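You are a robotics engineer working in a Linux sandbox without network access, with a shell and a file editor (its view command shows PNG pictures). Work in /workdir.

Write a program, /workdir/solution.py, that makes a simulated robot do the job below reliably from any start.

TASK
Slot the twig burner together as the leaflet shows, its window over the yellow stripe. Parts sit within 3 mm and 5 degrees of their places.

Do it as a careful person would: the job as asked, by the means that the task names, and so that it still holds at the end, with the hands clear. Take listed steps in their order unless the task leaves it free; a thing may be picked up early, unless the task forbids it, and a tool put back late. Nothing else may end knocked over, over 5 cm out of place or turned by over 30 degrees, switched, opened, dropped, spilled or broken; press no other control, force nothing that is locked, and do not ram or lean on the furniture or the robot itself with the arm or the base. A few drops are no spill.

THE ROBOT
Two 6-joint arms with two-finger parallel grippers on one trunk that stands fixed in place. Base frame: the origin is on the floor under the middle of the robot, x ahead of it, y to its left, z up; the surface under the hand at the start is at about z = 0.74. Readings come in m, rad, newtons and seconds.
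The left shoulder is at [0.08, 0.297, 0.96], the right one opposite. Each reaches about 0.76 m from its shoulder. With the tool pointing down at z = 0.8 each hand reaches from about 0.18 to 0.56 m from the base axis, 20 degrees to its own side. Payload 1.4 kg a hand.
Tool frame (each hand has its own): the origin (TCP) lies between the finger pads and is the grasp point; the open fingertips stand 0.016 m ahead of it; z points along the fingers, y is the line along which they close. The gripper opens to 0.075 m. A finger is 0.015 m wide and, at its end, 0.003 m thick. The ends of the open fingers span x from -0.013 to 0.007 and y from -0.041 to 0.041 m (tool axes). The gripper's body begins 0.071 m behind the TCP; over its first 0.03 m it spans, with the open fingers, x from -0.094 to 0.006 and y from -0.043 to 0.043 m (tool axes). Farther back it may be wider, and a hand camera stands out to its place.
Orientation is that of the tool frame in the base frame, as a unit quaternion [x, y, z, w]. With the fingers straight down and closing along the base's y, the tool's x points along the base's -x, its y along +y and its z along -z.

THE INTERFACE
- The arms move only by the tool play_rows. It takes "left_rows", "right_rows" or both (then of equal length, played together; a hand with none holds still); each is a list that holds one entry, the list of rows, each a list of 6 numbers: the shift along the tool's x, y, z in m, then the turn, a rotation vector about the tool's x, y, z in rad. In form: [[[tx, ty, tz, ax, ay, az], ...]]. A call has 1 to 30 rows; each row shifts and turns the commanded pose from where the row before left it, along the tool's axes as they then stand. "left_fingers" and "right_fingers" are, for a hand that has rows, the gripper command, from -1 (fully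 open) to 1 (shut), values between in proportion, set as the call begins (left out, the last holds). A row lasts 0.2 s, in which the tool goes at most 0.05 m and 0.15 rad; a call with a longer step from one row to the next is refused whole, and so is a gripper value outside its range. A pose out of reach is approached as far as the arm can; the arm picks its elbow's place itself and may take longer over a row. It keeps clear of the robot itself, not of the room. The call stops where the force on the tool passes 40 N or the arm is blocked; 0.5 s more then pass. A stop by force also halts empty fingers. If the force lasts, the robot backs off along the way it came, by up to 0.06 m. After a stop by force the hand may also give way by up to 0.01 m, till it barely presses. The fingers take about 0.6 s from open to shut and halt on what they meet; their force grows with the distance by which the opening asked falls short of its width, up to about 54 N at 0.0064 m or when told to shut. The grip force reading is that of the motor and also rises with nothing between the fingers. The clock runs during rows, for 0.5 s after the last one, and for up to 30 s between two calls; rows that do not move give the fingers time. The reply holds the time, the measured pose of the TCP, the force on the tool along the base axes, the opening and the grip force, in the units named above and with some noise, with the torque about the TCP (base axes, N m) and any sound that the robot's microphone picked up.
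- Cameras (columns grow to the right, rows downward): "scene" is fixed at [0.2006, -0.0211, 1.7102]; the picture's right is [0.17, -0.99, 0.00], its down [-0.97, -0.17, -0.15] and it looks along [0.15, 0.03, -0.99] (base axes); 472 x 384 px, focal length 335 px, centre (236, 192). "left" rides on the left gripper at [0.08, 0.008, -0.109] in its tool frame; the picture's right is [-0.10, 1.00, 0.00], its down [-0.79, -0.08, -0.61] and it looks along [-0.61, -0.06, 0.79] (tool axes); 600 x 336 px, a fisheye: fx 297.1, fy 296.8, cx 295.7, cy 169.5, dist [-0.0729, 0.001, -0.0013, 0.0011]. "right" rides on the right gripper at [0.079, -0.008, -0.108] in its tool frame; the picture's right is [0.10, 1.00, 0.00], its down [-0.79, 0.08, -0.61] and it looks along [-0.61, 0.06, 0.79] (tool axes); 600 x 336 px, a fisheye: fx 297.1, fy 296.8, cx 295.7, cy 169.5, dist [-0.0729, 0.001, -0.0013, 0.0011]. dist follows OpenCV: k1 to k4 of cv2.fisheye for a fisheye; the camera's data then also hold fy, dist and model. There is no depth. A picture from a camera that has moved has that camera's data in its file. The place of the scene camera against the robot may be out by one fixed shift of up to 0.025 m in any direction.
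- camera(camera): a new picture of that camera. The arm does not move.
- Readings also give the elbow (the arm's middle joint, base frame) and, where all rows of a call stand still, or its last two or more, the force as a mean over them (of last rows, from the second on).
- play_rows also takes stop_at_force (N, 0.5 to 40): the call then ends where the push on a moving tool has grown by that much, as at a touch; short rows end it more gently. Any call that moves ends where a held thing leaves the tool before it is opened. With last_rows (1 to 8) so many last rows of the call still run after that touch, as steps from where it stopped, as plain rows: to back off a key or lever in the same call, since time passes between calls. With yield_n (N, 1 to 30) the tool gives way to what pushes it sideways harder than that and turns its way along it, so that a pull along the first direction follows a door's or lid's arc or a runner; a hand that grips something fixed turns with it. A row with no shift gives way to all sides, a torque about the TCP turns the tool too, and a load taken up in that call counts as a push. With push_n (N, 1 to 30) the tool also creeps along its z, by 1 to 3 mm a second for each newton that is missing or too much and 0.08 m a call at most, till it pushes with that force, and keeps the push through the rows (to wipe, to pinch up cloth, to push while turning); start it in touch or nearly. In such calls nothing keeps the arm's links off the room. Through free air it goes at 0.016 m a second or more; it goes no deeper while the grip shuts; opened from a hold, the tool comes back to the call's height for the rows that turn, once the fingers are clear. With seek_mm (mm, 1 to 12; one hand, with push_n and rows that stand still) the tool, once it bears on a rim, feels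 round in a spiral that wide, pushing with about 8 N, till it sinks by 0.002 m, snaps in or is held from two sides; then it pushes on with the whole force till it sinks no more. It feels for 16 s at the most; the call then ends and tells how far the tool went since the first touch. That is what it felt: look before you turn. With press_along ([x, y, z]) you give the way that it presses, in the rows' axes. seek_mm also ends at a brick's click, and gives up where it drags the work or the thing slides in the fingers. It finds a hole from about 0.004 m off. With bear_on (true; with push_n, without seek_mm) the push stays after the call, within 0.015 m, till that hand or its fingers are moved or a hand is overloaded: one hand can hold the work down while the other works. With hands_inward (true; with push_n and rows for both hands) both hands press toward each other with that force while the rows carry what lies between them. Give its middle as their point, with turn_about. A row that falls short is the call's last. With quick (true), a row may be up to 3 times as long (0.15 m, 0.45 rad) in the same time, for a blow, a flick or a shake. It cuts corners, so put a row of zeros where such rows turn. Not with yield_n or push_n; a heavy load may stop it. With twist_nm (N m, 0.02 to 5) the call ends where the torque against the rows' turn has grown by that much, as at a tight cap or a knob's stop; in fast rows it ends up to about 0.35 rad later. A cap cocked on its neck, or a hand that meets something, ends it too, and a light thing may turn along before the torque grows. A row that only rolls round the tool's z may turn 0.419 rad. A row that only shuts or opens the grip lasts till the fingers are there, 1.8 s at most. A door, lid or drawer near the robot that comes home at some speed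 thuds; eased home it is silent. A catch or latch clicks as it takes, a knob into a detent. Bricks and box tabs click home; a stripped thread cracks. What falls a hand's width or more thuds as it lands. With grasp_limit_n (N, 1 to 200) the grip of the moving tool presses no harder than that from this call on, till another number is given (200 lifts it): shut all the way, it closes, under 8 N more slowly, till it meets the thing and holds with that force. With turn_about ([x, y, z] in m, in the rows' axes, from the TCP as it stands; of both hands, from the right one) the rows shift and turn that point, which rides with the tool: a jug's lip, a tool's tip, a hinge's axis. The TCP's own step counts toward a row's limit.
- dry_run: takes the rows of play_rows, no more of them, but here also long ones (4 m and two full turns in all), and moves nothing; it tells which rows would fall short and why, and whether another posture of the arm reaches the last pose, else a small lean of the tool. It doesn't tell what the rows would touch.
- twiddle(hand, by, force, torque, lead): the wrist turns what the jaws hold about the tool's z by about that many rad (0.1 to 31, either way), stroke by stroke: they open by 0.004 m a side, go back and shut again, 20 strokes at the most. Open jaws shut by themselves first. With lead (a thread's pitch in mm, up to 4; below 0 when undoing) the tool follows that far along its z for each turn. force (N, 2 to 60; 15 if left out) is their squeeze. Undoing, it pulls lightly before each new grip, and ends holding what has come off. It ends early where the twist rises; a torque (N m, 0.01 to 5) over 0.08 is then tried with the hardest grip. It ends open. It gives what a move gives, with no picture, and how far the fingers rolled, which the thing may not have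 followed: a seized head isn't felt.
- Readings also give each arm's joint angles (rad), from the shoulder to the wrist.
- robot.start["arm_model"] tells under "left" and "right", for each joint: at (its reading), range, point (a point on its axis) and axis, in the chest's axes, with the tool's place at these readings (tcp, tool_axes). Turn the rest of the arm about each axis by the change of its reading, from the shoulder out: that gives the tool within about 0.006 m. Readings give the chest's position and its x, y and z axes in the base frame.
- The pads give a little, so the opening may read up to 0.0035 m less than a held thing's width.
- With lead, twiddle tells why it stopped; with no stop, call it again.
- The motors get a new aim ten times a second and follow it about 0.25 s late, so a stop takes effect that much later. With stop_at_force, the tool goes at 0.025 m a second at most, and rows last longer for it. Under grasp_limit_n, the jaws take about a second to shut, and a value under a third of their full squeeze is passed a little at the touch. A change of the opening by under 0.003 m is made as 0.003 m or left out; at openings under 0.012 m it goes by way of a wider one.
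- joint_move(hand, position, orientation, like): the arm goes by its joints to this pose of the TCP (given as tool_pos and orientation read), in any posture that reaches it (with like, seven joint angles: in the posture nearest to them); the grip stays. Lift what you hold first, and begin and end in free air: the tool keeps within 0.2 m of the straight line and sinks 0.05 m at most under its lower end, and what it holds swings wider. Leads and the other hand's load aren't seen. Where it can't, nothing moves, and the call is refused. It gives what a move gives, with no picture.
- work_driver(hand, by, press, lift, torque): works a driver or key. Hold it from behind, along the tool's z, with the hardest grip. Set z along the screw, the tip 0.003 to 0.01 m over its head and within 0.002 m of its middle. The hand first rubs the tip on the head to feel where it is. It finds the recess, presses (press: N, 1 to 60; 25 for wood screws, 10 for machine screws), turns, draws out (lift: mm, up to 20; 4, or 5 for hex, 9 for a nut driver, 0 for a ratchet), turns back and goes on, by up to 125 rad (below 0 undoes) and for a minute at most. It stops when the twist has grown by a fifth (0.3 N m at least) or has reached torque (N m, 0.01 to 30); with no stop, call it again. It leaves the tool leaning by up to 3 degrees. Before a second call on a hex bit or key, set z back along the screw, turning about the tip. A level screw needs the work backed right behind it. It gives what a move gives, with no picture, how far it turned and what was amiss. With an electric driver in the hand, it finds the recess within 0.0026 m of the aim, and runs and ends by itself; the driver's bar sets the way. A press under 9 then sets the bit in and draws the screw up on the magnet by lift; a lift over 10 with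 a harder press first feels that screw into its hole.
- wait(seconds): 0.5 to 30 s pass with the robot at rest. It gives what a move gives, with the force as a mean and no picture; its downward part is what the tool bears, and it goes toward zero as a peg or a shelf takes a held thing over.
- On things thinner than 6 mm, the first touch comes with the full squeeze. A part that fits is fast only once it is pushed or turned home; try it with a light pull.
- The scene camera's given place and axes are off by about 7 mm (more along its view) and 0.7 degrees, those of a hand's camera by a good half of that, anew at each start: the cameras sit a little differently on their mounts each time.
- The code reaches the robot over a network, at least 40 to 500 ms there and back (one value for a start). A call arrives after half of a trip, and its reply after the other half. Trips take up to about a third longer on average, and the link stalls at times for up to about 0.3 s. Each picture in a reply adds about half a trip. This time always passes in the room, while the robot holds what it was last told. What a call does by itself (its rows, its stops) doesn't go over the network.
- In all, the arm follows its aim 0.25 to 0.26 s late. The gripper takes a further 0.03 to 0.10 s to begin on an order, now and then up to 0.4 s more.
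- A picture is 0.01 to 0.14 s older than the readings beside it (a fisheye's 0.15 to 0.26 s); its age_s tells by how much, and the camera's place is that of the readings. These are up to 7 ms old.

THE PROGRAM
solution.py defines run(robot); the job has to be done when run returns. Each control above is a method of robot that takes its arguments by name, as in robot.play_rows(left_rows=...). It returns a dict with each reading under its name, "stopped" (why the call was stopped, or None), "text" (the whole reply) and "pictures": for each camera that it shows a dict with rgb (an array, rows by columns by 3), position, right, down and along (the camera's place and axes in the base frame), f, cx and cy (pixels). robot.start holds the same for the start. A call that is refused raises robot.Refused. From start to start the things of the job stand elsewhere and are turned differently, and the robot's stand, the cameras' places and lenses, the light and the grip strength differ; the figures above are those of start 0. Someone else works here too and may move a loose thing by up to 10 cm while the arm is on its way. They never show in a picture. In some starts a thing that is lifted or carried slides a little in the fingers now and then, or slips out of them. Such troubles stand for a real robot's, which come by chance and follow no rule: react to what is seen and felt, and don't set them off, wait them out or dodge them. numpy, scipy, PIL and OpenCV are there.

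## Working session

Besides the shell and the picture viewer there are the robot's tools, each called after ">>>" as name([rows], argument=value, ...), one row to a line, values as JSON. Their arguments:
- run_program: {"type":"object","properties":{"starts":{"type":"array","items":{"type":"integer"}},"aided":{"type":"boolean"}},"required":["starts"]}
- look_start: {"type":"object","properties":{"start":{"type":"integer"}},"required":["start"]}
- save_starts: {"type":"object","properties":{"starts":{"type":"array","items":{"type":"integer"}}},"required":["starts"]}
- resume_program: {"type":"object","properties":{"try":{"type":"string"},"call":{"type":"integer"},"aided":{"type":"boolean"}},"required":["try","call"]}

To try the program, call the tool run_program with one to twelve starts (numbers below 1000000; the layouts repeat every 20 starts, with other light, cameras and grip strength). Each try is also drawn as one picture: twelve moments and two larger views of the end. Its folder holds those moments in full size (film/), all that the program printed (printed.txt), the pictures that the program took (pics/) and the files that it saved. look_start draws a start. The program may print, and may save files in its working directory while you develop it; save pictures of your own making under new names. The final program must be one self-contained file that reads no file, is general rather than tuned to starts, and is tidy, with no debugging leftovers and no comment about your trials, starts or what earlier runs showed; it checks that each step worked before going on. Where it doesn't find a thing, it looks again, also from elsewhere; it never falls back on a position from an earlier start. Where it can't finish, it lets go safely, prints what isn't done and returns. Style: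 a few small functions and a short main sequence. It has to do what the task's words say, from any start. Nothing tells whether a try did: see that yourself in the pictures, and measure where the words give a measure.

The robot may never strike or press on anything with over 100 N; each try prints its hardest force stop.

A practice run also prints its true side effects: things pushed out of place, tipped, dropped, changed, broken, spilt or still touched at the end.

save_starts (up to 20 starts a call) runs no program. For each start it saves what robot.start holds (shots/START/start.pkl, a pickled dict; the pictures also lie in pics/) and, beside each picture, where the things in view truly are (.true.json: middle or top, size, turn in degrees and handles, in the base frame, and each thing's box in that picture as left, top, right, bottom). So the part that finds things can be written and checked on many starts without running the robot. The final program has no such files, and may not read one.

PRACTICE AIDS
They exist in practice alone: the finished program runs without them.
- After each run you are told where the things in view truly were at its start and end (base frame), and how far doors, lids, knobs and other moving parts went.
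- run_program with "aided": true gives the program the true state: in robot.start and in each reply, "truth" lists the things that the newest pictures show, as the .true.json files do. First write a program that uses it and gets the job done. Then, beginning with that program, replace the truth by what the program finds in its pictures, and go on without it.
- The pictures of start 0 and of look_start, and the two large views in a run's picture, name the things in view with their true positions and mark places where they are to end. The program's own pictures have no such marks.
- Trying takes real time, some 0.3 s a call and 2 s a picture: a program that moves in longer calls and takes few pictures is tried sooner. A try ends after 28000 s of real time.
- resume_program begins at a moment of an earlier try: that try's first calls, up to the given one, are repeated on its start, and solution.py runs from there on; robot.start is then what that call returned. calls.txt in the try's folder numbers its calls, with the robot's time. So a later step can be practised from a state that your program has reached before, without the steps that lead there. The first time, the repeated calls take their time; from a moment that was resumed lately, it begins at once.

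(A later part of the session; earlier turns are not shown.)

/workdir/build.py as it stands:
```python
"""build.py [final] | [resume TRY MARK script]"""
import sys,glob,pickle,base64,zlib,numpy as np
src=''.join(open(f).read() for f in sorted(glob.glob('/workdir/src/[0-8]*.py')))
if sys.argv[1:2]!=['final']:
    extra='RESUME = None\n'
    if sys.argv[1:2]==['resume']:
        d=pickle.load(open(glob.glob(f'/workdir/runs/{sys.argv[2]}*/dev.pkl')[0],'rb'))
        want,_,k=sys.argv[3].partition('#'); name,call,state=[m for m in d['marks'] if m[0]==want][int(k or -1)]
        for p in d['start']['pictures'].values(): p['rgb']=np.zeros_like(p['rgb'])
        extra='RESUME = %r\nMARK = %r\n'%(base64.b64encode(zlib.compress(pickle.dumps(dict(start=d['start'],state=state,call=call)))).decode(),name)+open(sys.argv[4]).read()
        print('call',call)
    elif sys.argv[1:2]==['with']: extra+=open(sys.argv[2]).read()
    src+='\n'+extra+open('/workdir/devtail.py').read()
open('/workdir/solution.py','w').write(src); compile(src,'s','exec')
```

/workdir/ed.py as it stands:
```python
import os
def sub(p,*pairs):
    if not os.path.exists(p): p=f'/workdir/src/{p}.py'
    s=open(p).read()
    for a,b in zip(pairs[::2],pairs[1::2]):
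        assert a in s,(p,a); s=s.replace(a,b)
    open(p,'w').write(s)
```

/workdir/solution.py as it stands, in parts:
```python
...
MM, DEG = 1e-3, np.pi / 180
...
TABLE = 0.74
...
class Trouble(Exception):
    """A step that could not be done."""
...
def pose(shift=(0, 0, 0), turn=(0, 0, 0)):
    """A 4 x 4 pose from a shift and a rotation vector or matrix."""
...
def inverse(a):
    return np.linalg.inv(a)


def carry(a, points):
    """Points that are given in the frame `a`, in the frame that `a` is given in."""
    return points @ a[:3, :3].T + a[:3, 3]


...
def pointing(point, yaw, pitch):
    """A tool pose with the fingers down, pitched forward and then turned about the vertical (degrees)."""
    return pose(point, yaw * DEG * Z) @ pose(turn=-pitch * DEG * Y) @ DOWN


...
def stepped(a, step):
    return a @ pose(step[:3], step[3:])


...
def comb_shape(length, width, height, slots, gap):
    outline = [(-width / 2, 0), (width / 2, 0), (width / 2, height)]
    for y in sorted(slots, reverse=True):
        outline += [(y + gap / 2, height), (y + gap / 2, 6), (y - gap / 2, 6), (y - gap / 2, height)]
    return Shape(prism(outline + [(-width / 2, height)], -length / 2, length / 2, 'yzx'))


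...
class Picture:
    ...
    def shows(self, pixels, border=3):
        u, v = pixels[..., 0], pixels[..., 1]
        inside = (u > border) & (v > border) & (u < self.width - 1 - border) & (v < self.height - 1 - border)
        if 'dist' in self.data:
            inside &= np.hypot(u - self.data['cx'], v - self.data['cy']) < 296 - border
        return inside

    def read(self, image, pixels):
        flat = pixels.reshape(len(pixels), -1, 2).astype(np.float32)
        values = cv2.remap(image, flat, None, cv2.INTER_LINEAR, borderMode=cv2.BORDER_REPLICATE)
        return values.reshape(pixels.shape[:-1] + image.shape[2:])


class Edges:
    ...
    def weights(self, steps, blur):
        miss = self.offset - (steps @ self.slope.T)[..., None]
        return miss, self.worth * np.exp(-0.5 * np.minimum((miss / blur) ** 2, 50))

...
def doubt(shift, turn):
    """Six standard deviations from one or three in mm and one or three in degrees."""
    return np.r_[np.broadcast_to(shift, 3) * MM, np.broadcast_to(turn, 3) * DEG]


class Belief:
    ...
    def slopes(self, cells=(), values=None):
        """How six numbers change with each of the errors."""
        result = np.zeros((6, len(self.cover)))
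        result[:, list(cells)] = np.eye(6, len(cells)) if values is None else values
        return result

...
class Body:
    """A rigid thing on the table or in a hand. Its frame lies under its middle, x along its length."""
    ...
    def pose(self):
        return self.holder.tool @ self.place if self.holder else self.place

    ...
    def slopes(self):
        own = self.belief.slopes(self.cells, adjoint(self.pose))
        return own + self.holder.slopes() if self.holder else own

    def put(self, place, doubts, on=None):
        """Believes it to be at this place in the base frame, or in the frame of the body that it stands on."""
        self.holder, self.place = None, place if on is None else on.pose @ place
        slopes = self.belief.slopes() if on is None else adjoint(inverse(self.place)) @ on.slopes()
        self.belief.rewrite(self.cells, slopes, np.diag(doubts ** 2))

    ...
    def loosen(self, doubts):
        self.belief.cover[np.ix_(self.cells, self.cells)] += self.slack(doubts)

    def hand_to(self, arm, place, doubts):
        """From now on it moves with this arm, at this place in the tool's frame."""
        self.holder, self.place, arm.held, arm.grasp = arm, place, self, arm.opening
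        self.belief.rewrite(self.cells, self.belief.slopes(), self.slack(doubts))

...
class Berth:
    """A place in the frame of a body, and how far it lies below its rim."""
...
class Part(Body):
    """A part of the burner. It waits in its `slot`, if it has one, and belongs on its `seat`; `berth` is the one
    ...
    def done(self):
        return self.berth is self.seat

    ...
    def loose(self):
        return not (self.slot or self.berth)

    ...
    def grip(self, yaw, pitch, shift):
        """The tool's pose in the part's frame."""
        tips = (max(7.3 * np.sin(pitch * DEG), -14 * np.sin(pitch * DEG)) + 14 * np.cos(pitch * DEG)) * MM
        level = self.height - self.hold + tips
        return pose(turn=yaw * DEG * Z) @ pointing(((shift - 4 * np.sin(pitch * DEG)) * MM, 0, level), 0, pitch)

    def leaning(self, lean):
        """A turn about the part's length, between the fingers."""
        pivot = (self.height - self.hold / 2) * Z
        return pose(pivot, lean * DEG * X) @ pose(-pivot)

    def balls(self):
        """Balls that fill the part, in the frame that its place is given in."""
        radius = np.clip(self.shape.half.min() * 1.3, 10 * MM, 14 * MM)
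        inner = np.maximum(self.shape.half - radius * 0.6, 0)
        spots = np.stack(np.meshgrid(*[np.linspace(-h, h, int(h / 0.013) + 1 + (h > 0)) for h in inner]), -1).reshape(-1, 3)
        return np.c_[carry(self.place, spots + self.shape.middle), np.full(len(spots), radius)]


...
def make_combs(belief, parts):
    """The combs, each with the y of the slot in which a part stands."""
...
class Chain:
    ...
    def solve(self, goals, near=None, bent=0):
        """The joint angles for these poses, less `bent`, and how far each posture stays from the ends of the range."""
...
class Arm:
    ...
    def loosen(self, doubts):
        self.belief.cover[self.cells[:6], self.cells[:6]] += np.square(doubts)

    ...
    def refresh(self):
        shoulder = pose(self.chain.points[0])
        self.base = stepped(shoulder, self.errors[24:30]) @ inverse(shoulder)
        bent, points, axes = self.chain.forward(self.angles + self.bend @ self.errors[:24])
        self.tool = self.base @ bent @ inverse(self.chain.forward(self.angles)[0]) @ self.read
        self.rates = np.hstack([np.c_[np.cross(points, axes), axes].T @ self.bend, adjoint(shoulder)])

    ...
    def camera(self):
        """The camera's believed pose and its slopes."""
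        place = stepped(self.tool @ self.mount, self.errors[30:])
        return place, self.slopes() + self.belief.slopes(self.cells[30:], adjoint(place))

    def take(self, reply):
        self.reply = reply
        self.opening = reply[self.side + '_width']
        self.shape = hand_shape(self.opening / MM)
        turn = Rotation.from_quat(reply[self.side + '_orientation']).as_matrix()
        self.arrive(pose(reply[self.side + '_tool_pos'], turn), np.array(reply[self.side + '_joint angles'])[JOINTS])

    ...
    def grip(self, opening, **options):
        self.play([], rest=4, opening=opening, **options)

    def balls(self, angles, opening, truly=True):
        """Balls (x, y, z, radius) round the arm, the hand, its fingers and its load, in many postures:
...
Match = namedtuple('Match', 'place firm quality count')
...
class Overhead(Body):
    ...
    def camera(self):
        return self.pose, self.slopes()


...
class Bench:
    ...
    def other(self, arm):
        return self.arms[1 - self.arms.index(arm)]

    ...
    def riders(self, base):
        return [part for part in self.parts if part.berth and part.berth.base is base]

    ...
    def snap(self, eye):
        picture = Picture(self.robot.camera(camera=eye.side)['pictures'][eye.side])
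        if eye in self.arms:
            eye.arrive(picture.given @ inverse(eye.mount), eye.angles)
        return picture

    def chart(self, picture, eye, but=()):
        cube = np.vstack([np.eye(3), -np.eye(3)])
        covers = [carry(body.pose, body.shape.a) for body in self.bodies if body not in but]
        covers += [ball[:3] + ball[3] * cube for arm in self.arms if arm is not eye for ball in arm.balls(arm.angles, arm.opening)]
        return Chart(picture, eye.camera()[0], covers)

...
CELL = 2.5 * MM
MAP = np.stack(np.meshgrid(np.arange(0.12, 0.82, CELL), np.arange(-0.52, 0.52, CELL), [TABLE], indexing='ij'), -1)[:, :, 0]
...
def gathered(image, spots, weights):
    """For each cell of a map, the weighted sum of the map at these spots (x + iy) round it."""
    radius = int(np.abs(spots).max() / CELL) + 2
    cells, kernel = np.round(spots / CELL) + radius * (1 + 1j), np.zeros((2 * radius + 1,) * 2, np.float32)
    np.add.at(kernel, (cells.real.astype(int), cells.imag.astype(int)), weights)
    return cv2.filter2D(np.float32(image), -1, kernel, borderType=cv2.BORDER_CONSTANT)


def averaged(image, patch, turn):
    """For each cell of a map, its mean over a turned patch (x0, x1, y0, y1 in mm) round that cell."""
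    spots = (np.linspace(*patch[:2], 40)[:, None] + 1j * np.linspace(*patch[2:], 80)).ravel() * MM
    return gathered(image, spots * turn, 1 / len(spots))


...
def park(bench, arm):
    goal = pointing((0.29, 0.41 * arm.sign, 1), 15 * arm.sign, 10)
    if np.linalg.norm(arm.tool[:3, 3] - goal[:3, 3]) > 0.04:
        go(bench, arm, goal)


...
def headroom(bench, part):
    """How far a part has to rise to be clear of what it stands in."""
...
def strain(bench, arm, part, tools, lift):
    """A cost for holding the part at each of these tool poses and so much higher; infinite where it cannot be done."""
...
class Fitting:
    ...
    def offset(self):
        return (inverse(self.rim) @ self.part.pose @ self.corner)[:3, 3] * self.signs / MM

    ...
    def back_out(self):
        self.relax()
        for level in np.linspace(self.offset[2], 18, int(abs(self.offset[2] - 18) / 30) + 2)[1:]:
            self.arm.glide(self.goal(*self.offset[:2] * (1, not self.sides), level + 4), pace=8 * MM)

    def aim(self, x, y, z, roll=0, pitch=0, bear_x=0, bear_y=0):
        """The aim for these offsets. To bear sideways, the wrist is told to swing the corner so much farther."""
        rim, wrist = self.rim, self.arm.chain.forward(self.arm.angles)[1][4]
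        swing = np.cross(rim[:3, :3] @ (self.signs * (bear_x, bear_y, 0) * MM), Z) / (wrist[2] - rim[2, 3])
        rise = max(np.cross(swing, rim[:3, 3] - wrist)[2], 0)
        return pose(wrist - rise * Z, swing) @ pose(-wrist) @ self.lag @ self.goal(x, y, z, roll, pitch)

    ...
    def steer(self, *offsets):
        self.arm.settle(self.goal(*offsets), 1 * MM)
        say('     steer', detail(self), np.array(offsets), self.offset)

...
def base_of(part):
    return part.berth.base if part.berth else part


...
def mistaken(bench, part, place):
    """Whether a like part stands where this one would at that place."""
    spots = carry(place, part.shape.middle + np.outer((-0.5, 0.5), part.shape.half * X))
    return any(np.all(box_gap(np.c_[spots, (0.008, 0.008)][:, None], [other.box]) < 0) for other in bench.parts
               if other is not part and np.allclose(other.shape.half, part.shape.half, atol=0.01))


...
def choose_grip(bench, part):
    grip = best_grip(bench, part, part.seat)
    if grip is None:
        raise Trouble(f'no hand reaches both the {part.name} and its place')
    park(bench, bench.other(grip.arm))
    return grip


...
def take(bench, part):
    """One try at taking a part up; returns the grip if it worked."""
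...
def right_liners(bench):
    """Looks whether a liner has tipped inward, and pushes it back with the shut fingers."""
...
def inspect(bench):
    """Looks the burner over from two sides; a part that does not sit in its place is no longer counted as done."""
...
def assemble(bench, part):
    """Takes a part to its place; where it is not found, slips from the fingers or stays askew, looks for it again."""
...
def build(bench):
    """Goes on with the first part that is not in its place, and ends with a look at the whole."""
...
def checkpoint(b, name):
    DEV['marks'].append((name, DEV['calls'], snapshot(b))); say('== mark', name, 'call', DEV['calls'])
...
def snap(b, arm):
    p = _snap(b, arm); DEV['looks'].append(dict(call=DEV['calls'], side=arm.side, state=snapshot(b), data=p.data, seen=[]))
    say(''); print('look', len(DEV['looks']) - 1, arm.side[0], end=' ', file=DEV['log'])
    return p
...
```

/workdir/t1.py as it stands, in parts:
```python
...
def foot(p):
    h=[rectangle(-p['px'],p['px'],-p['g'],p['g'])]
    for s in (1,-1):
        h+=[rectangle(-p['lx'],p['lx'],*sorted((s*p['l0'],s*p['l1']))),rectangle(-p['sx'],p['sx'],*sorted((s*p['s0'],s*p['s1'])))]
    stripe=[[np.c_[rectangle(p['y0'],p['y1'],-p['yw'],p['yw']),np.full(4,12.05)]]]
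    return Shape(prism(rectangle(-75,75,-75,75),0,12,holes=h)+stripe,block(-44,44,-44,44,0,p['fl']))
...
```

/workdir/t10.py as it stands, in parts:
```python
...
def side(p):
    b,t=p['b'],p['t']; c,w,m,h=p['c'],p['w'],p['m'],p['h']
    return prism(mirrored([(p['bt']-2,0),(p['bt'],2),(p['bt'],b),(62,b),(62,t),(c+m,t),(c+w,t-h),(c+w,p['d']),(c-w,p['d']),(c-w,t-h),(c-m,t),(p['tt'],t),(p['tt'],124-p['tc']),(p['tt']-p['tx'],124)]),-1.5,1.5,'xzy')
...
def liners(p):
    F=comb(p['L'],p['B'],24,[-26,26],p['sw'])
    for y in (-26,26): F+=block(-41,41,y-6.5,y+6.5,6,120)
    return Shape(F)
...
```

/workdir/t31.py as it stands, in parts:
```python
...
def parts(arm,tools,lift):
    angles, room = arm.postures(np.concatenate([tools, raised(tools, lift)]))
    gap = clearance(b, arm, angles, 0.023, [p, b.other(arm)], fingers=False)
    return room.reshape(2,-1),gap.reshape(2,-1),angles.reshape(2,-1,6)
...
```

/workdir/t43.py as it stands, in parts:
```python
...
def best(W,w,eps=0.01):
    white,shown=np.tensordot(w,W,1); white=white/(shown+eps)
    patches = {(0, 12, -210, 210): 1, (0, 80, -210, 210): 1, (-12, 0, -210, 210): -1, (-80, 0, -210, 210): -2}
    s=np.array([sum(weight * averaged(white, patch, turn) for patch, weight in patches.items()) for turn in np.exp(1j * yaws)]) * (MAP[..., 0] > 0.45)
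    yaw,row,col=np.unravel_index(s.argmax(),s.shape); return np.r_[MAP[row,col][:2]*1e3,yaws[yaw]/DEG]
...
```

```bash
cd /workdir && cat runs/038_start101/printed.txt | head -5; cp -r src src_053; PYTHONPATH=. python3 - <<'E'
from ed import sub
sub('00_head','from collections import namedtuple','''"""Slots the twig burner together as its leaflet shows, with the window over the yellow stripe.

The edges of every part are known. They are laid on the pictures of the hand cameras, and a Kalman filter keeps
what is so learnt about the poses of the parts and the errors of the arms. One hand carries each part while the
other hand's camera watches it go in. The job itself begins at `run`, at the end of the file.
"""
from collections import namedtuple''')
sub('15_parts','''        loops = [rings[0]] + [np.array([a[i], a[i - 1], b[i - 1], b[i]]) for a, b in zip(rings, rings[1:]) for i in range(4)]
        fingers += [[loop[::side]] for loop in loops]
''','''        walls = [np.array([a[i], a[i - 1], b[i - 1], b[i]]) for a, b in zip(rings, rings[1:]) for i in range(4)]
        fingers += [[loop[::side]] for loop in [rings[0]] + walls]
''')
sub('20_picture','''        table = np.log1p(4 * np.sum(self.worth[:, None] * np.exp(-0.5 * ((self.offset[:, None] - line[:, None]) / blur) ** 2), 2))
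''','''        bells = np.exp(-0.5 * ((self.offset[:, None] - line[:, None]) / blur) ** 2)
        table = np.log1p(4 * np.sum(self.worth[:, None] * bells, 2))
''','''    def weights(self, steps, blur):
''','''    def weights(self, steps, blur):
        """How far each step of tone lies from its piece after these steps of the shape, and how much it counts."""
''','''    def shows(self, pixels, border=3):
''','''    def shows(self, pixels, border=3):
        """Which pixels lie inside the frame and the lens's circle."""
''')
sub('35_part','''    """A part of the burner. It waits in its `slot`, if it has one, and belongs on its `seat`; `berth` is the one
    of the two where it now stands, `home` is where it can be put back, and `failed` lists postures that did not work."""''',
'''    """A part of the burner. It waits in its `slot`, if it has one, and belongs on its `seat`; `berth` is the one
    of the two where it now stands. `home` is where it can be put back; `failed` lists postures that did not work."""''',
'''        spots = np.stack(np.meshgrid(*[np.linspace(-h, h, int(h / 0.013) + 1 + (h > 0)) for h in inner]), -1).reshape(-1, 3)
''','''        lines = [np.linspace(-half, half, int(half / 0.013) + 1 + (half > 0)) for half in inner]
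        spots = np.stack(np.meshgrid(*lines), -1).reshape(-1, 3)
''','''    """The parts in the leaflet's order."""
''','''    """The parts in the leaflet's order, each with its x, y, z and yaw on the foot plate and the depth of its entry."""
''','''        return Part(belief, name, shape, Berth(foot, pose(np.array([x, y, z]) * MM, yaw * DEG * Z), entry * MM), *args, **more)
''','''        berth = Berth(foot, pose(np.array([x, y, z]) * MM, yaw * DEG * Z), entry * MM)
        return Part(belief, name, shape, berth, *args, **more)
''','''def make_combs(belief, parts):
    """The combs, each with the y of the slot in which a part stands."""
    combs = []
    for name, size, gap, slots in (('liner comb', (90, 100, 24), 14.5, {1: 26, 2: -26}),
                                   ('plate comb', (130, 135, 32), 4.5, {3: 54, 4: 18, 5: -18, 6: -54}),
                                   ('bar comb', (70, 75, 18), 4.5, {8: 20, 9: -20})):
        combs.append(Body(belief, name, comb_shape(*size, slots.values(), gap), wooden=True))
        for index, y in slots.items():
            parts[index].berth = parts[index].slot = Berth(combs[-1], pose((0, y * MM, 6 * MM)), (size[2] - 6) * MM)
    return combs
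''','''def make_comb(belief, name, size, gap, slots, parts):
    """A comb with slots of this width at these y, and the parts that wait in them."""
    comb = Body(belief, name, comb_shape(*size, slots, gap), wooden=True)
    for part, y in zip(parts, slots):
        part.berth = part.slot = Berth(comb, pose((0, y * MM, 6 * MM)), (size[2] - 6) * MM)
    return comb
''')
sub('40_arm','''            step = np.linalg.solve(rates @ np.swapaxes(rates, -1, -2) + 1e-5 * np.eye(6), rates @ miss[..., None])[..., 0]
''','''            damped = rates @ np.swapaxes(rates, -1, -2) + 1e-5 * np.eye(6)
            step = np.linalg.solve(damped, rates @ miss[..., None])[..., 0]
''','''        hand = np.einsum('...ab,nb->...na', tool[..., :3, :], [(0.085, 0, -0.115, 1), (-0.08, 0, -0.08, 1), (0, 0, 0, 1)])
''','''        hand = np.einsum('...ab,nb->...na', tool[..., :3, :], HAND_ENDS)
''','''HAND_BALLS = np''','''HAND_ENDS = [(0.085, 0, -0.115, 1), (-0.08, 0, -0.08, 1), (0, 0, 0, 1)]
HAND_BALLS = np''',
'''        torque = [axes[j] @ np.cross(centres - points[j], -Z)[max(j - 1, 0):].T @ weights[max(j - 1, 0):] for j in range(6)]
''','''        borne = [slice(max(j - 1, 0), None) for j in range(6)]
        torque = [axes[j] @ np.cross(centres[borne[j]] - points[j], -Z).T @ weights[borne[j]] for j in range(6)]
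''','''        passing = self.cells[18:24]
''','''        passing, fresh = self.cells[18:24], np.diag((1 - kept ** 2) * self.ERRORS[18:24] ** 2)
''','''self.belief.slopes(passing, np.diag(kept)), np.diag((1 - kept ** 2) * self.ERRORS[18:24] ** 2))''','''self.belief.slopes(passing, np.diag(kept)), fresh)''',
'''        torques = np.sum(axes * np.cross(tools[:, None, :3, 3] - points, -Z), 2) * (self.held.weight if self.held else 0)
''','''        torques = np.sum(axes * np.cross(tools[:, None, :3, 3] - points, -Z), 2) * self.load
''','''np.r_[15, 10, 5, 4, 7, self.held.weight if self.held else 0]''','''np.r_[15, 10, 5, 4, 7, self.load]''',
'''    def correct(self, change):
        self.errors''','''    @property
    def load(self):
        return self.held.weight if self.held else 0

    def correct(self, change):
        self.errors''',
'''            need = max(np.linalg.norm(steps[:, :3], axis=1).max() / pace, np.linalg.norm(steps[:, 3:], axis=1).max() / 0.13)
''','''            need = np.max(np.linalg.norm(steps.reshape(-1, 2, 3), axis=2) / (pace, 0.13))
''','''        hand = np.vstack([HAND_BALLS, finger, finger * (1, -1, 1, 1)] + ([self.held.balls()] if self.held and truly else []))
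''','''        load = [self.held.balls()] if self.held and truly else []
        hand = np.vstack([HAND_BALLS, finger, finger * (1, -1, 1, 1)] + load)
''','''        centres = np.concatenate([links, hand[:, :3] @ np.swapaxes(tool[..., :3, :3], -1, -2) + tool[..., None, :3, 3]], -2)
''','''        carried = hand[:, :3] @ np.swapaxes(tool[..., :3, :3], -1, -2) + tool[..., None, :3, 3]
        centres = np.concatenate([links, carried], -2)
''','''    def refresh(self):
''','''    def refresh(self):
        """Works out the tool's believed pose, and how it changes with each of the errors."""
''','''    def take(self, reply):
''','''    def take(self, reply):
        """Takes in the readings of a reply."""
''')
sub('50_bench','''        self.combs = make_combs(self.belief, self.parts)
''','''        self.grate, self.liners, self.sides = self.parts[0], self.parts[1:3], self.parts[3:5]
        self.ends, self.flue, self.bars = self.parts[5:7], self.parts[7], self.parts[8:]
        self.combs = [make_comb(self.belief, *comb) for comb in (
            ('liner comb', (90, 100, 24), 14.5, (26, -26), self.liners),
            ('plate comb', (130, 135, 32), 4.5, (54, 18, -18, -54), self.sides + self.ends),
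            ('bar comb', (70, 75, 18), 4.5, (20, -20), self.bars))]
''','''    """The robot and the things before it."""
''','''    """The robot and the things before it. While it is `wary`, the arms keep above anything not yet found."""
''','''        covers += [ball[:3] + ball[3] * cube for arm in self.arms if arm is not eye for ball in arm.balls(arm.angles, arm.opening)]
''','''        covers += [ball[:3] + ball[3] * cube for arm in self.arms if arm is not eye
                   for ball in arm.balls(arm.angles, arm.opening)]
''','''"""Finds a thing that stands some way from where a hand's camera expects it; tells whether it was plainly seen."""''',
'''"""Finds a thing that stands some way from where a hand's camera expects it; tells whether it is plain."""''',
'''        match = max((self.match(picture, arm, thing, whole=True, rough=guess) for guess in guesses), key=lambda match: match.quality)
''','''        matches = [self.match(picture, arm, thing, whole=True, rough=guess) for guess in guesses]
        match = max(matches, key=lambda match: match.quality)
''','''"""Learns from a picture where a body is. Tells whether it was there, or None if too little of it can be seen."""''',
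'''"""Learns from a picture where a body is. Tells whether it was there, or None if too little of it shows."""''',
'''    def riders(self, base):
''','''    def riders(self, base):
        """The parts that stand in a comb or on the foot plate."""
''','''    def snap(self, eye):
''','''    def snap(self, eye):
        """A new picture from the fixed camera or from a hand's."""
''','''    def chart(self, picture, eye, but=()):
''','''    def chart(self, picture, eye, but=()):
        """A chart of the picture without the arms and without all known bodies but these."""
''')
sub('55_search','''MAP = np.stack(np.meshgrid(np.arange(0.12, 0.82, CELL), np.arange(-0.52, 0.52, CELL), [TABLE], indexing='ij'), -1)[:, :, 0]
''','''MAP = np.moveaxis(np.mgrid[0.12:0.82:CELL, -0.52:0.52:CELL, TABLE:TABLE + 0.5][..., 0], 0, -1)
''','''            score = 0.3 * averaged(yellow, body.stripe, turn) - 0.25 if body.stripe else warm - 0.3 if body.wooden else -warm
''','''            if body.stripe:
                score = 0.3 * averaged(yellow, body.stripe, turn) - 0.25
            else:
                score = warm - 0.3 if body.wooden else -warm
''','''                spots = points[here] @ (1, 1j, 0) * turn
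                score += gathered(grain[..., 0], spots, normals[here].real) + gathered(grain[..., 1], spots, normals[here].imag)
''','''                spots, normal = points[here] @ (1, 1j, 0) * turn, normals[here]
                score += gathered(grain[..., 0], spots, normal.real) + gathered(grain[..., 1], spots, normal.imag)
''','''        return Match(place, block_diag((np.eye(3) - np.outer(sight, sight)) / 0.006 ** 2, np.diag(Z) / (2.5 * DEG) ** 2), best[0], 0)
''','''        firm = block_diag((np.eye(3) - np.outer(sight, sight)) / 0.006 ** 2, np.diag(Z) / (2.5 * DEG) ** 2)
        return Match(place, firm, best[0], 0)
''')
sub('60_plan','''    anywhere = [pose(bench.rng.uniform((0.22, -0.35, 0.9), (0.5, 0.35, 1.08)), tool[:3, :3]) for tool in list(tools) * 20]
''','''    anywhere = [pose(bench.rng.uniform(*FREE_AIR), tool[:3, :3]) for tool in list(tools) * 20]
''','''
Grip = namedtuple''','''FREE_AIR = ((0.22, -0.35, 0.9), (0.5, 0.35, 1.08))  # corners of the space in which detours are looked for

Grip = namedtuple''',
'''    best = (np.inf, None)
    for arm in bench.arms:
        picks = {lean: strain(bench, arm, part, part.pose @ part.leaning(lean) @ holds, headroom(bench, part)) + abs(lean) / 20
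                 for lean in part.leans}
        seats = {flip: strain(bench, arm, part, berth.base.pose @ berth.place @ pose(turn=flip * DEG * Z) @ holds, berth.entry + 0.02)
                 for flip in (0, 180)}
''','''    best, rise, goal = (np.inf, None), headroom(bench, part), berth.base.pose @ berth.place
    for arm in bench.arms:
        picks = {lean: strain(bench, arm, part, part.pose @ part.leaning(lean) @ holds, rise) + abs(lean) / 20
                 for lean in part.leans}
        seats = {flip: strain(bench, arm, part, goal @ pose(turn=flip * DEG * Z) @ holds, berth.entry + 0.02)
                 for flip in (0, 180)}
''','''def park(bench, arm):
''','''def park(bench, arm):
    """Takes a hand out of the way, to its own side."""
''')
sub('65_fitting','''bench.parts[3:5] if berth is part.seat and part in bench.parts[5:7] else []''','''bench.sides if berth is part.seat and part in bench.ends else []''',
'bench.parts[5].done','bench.ends[0].done',
'''        aside = self.place[:3, 3] * (1, 1, 0)
        outward = self.place[:3, 1] @ (aside if aside.any() else carry(inverse(berth.base.pose), self.arm.chain.points[0]))
''','''        aside, shoulder = self.place[:3, 3] * (1, 1, 0), carry(inverse(berth.base.pose), self.arm.chain.points[0])
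        outward = self.place[:3, 1] @ (aside if aside.any() else shoulder)
''','''"""Comes down to these offsets and tells whether the way was free; if so, notes how far the aim lies from the tool."""''',
'''"""Comes down to these offsets and tells whether the way was free; if so, notes how the tool trails its aim."""''',
'''        spots = carry(inverse(self.berth.base.pose @ self.place) @ side.pose, np.array([(-48, 0, 62), (48, 0, 62)]) * MM)
''','''        spots = carry(inverse(self.berth.base.pose @ self.place) @ side.pose, SLIT_ENDS)
''','''    def back_out(self):
''','''    def back_out(self):
        """Draws the part out again after a miss."""
''','''    def steer(self, *offsets):
''','''    def steer(self, *offsets):
        """Brings the part closely to these offsets."""
''')
sub('15_parts','''GRATE_PITCH = 12.7
''','''GRATE_PITCH = 12.7
SLIT_ENDS = np.array([(-48, 0, 62), (48, 0, 62)]) * MM  # the floors of a side plate's slits
''')
sub('70_job','[bench.parts[7], bench.parts[0]]','[bench.flue, bench.grate]',
'''    part.loosen(doubt(0.6, (3 if part in bench.parts[1:5] else 0.7, 0.5, 0.5)))''','''    part.loosen(doubt(0.6, (3 if part in bench.liners + bench.sides else 0.7, 0.5, 0.5)))''',
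'''def release(bench, fitting):
''','''def release(bench, fitting):
    """Lets go, and counts the part as being in its berth if it is seen to sit there."""
''',
'liners = bench.parts[1:3]','liners = bench.liners',
'''    enclosed = bench.parts[:3] if bench.parts[4].done else bench.parts[:1] if bench.parts[2].done else []
''','''    enclosed = [bench.grate] + bench.liners if bench.sides[1].done else [bench.grate] * bench.liners[1].done
''','(2.5 if part in bench.parts[1:5] else','(2.5 if part in bench.liners + bench.sides else',
'''        slots = [other.slot for other in bench.parts if other.slot and other.slot not in taken and other.slot.base is part.slot.base]
        yield part.slot.base, [slot.place @ pose(x * X) for slot in slots for x in (0, -0.025, 0.025)], doubt((10, 0.4, 1), (1, 1.5, 0.4))
''','''        slots = [other.slot for other in bench.parts if other.slot and other.slot.base is part.slot.base]
        places = [slot.place @ pose(x * X) for slot in slots if slot not in taken for x in (0, -0.025, 0.025)]
        yield part.slot.base, places, doubt((10, 0.4, 1), (1, 1.5, 0.4))
''','''            yield bench.foot, list(inverse(bench.foot.pose) @ below @ np.array([np.eye(4)] + falls)), doubt((10, 10, 6), (6, 3, 6))
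''','''            places = [inverse(bench.foot.pose) @ below @ fall for fall in [np.eye(4)] + falls]
            yield bench.foot, places, doubt((10, 10, 6), (6, 3, 6))
''','''"""Believes a part to be near whichever of these places a picture bears out best; tells whether a second one agrees."""''',
'''"""Believes a part to be near the place that a picture bears out best; tells whether a second picture agrees."""''',
'''    best = np.argmax([match.quality * match.count / (match.count + 15) * (not mistaken(bench, part, arm.camera()[0] @ match.place))
                      for match in matches])
''','''    best = np.argmax([match.quality * match.count / (match.count + 15)
                      * (not mistaken(bench, part, arm.camera()[0] @ match.place)) for match in matches])
''','''    part.hand_to(arm, stepped(np.eye(4), off) @ inverse(grip.hold), doubt((1.5, 0.25, 1.5), (0.25 + abs(grip.lean) / 4, 1.5, 0.3)))
''','''    doubts = doubt((1.5, 0.25, 1.5), (0.25 + abs(grip.lean) / 4, 1.5, 0.3))
    part.hand_to(arm, stepped(np.eye(4), off) @ inverse(grip.hold), doubts)
''','''            liner.put(liner.seat.place @ pose(turn=np.sign(liner.seat.place[1, 3]) * 3.5 * DEG * X), doubt(0.4, (4, 0.3, 0.4)), bench.foot)
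''','''            inward = pose(turn=np.sign(liner.seat.place[1, 3]) * 3.5 * DEG * X)
            liner.put(liner.seat.place @ inward, doubt(0.4, (4, 0.3, 0.4)), bench.foot)
''','''        start, end = (bench.foot.pose @ pointing((0, y, 0.123), 0, 15) for y in (top - 0.019 * np.sign(top), 0.024 * np.sign(top)))
''','''        side = np.sign(top)
        start, end = (bench.foot.pose @ pointing((0, y, 0.123), 0, 15) for y in (top - 0.019 * side, 0.024 * side))
''','''    spots = np.array([[(x, y * arm.sign, TABLE + 0.03, 0)] for x in np.arange(0.28, 0.47, 0.03) for y in np.arange(-0.1, 0.21, 0.03)])
''','''    spots = np.array([[(x, y * arm.sign, TABLE + 0.03, 0)]
                      for x, y in product(np.arange(0.28, 0.47, 0.03), np.arange(-0.1, 0.21, 0.03))])
''','''        done = [part.done for part in bench.parts]
        if done != sorted(done, reverse=True) and any(done[max(done.index(False), 4) + 1:]):
            raise Trouble(f'the {bench.parts[done.index(False)].name} has left its place under other parts')
        part = bench.parts[done.index(False)]
        if part in (bench.parts[5], bench.parts[7]):
            right_liners(bench)
        checkpoint(bench, 'pick ' + part.name)
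        assemble(bench, part)
        if bench.parts[-1].done:
            inspect(bench)
        if all(part.done for part in bench.parts):
            return
''','''        part = next((part for part in bench.parts if not part.done), None)
        if part is None:
            return
        later = bench.parts[bench.parts.index(part):]
        if any(other.done for other in later if other not in bench.liners + bench.sides):
            raise Trouble(f'the {part.name} has left its place under other parts')
        if part in (bench.ends[0], bench.flue):
            right_liners(bench)
        checkpoint(bench, 'pick ' + part.name)
        assemble(bench, part)
        if bench.parts[-1].done:
            inspect(bench)
''','''def choose_grip(bench, part):
''','''def choose_grip(bench, part):
    """The best grip for a part, with the other hand out of the way."""
''','''def base_of(part):
''','''def base_of(part):
    """The thing that a part stands in, or the part itself if it lies loose."""
''','''        except (Trouble, robot.Refused) as trouble:''','''        except (Trouble, robot.Refused, np.linalg.LinAlgError) as trouble:''')
E
cat > build.py.new <<'E'
E
rm build.py.new
PYTHONPATH=. python3 - <<'E'
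from ed import sub
sub('/workdir/build.py','''if sys.argv[1:2]!=['final']:''','''if sys.argv[1:2]==['final']:
    import re
    src=''.join(l for l in src.splitlines(True) if not re.match(r'\\s*(say\\(|note\\(|checkpoint\\(|chosen = |if best\\[1\\]: say)',l))
    src=re.sub(r'\\n{4,}','\\n\\n\\n',src)
else:''')
E
python3 build.py final && grep -n -E "say|note\(|checkpoint|detail|chosen" solution.py; awk 'length>120 {print FNR": "$0}' solution.py; wc solution.py; python3 -c "
import numpy as np,solution as s
M=np.stack(np.meshgrid(np.arange(0.12, 0.82, s.CELL), np.arange(-0.52, 0.52, s.CELL), [s.TABLE], indexing='ij'), -1)[:, :, 0]
print(M.shape,s.MAP.shape,np.abs(M-s.MAP).max())"
```

```text
solution.py:227: RuntimeWarning: invalid value encountered in divide
  red, green, blue = np.moveaxis(255 * (self.rgb / 255 * np.clip(white.mean() / white, 0.87, 1.15)) ** 2.2, 2, 0)
ValueError: The truth value of an array with more than one element is ambiguous. Use a.any() or a.all()
calls 249 pics 0 cpu 0
 1817 11459 91070 solution.py
(280, 416, 3) (280, 416, 3) 2.220446049250313e-14
```

```bash
cd /workdir && PYTHONPATH=. python3 - <<'E'
from ed import sub
sub('55_search','np.moveaxis(np.mgrid[0.12:0.82:CELL, -0.52:0.52:CELL, TABLE:TABLE + 0.5][..., 0], 0, -1)','np.stack(np.broadcast_arrays(*np.mgrid[0.12:0.82:CELL, -0.52:0.52:CELL], TABLE), -1)')
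E
cat > lint.py <<'E'
import ast,builtins,collections,symtable
src=open('/workdir/solution.py').read(); t=ast.parse(src)
loads=collections.Counter(n.id for n in ast.walk(t) if isinstance(n,ast.Name) and isinstance(n.ctx,ast.Load))
attrs=collections.Counter(n.attr for n in ast.walk(t) if isinstance(n,ast.Attribute) and isinstance(n.ctx,ast.Load))
top=symtable.symtable(src,'s','exec'); G={s.get_name() for s in top.get_symbols() if s.is_assigned() or s.is_imported() or s.is_namespace()}
print('unused globals',[g for g in G if not loads[g]])
def walk(tb):
    for s in tb.get_symbols():
        if s.is_global() and s.is_referenced() and s.get_name() not in G and not hasattr(builtins,s.get_name()): print('undefined',tb.get_name(),s.get_name())
    for c in tb.get_children(): walk(c)
walk(top)
for f in ast.walk(t):
    if isinstance(f,ast.FunctionDef):
        L={n.id for n in ast.walk(f) if isinstance(n,ast.Name) and isinstance(n.ctx,ast.Load)}
        S={n.id for n in ast.walk(f) if isinstance(n,ast.Name) and isinstance(n.ctx,ast.Store)}|{a.arg for a in f.args.args}
        if S-L-{'_','self'}: print('unused',f.name,S-L-{'_','self'})
    if isinstance(f,ast.ClassDef):
        for m in f.body:
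            if isinstance(m,ast.FunctionDef) and not attrs[m.name] and not m.name.startswith('__'): print('unused method',m.name)
print('unread attrs',{n.attr for n in ast.walk(t) if isinstance(n,ast.Attribute) and isinstance(n.ctx,ast.Store)}-set(attrs))
print('no doc',[f.name for f in t.body if isinstance(f,(ast.FunctionDef,ast.ClassDef)) and not ast.get_docstring(f)])
E
python3 build.py final; python3 lint.py; python3 -c "
import solution as s; print(s.MAP.shape, s.MAP.flags['C_CONTIGUOUS'])"; python3 build.py
```

```text
unused globals ['run']
unread attrs set()
no doc ['inverse', 'raised', 'stepped', 'unit', 'rectangle', 'block', 'sheet', 'foot_shape', 'grate_shape', 'flue_shape', 'comb_shape', 'nearest_arm', 'run']
(280, 416, 3) True
```

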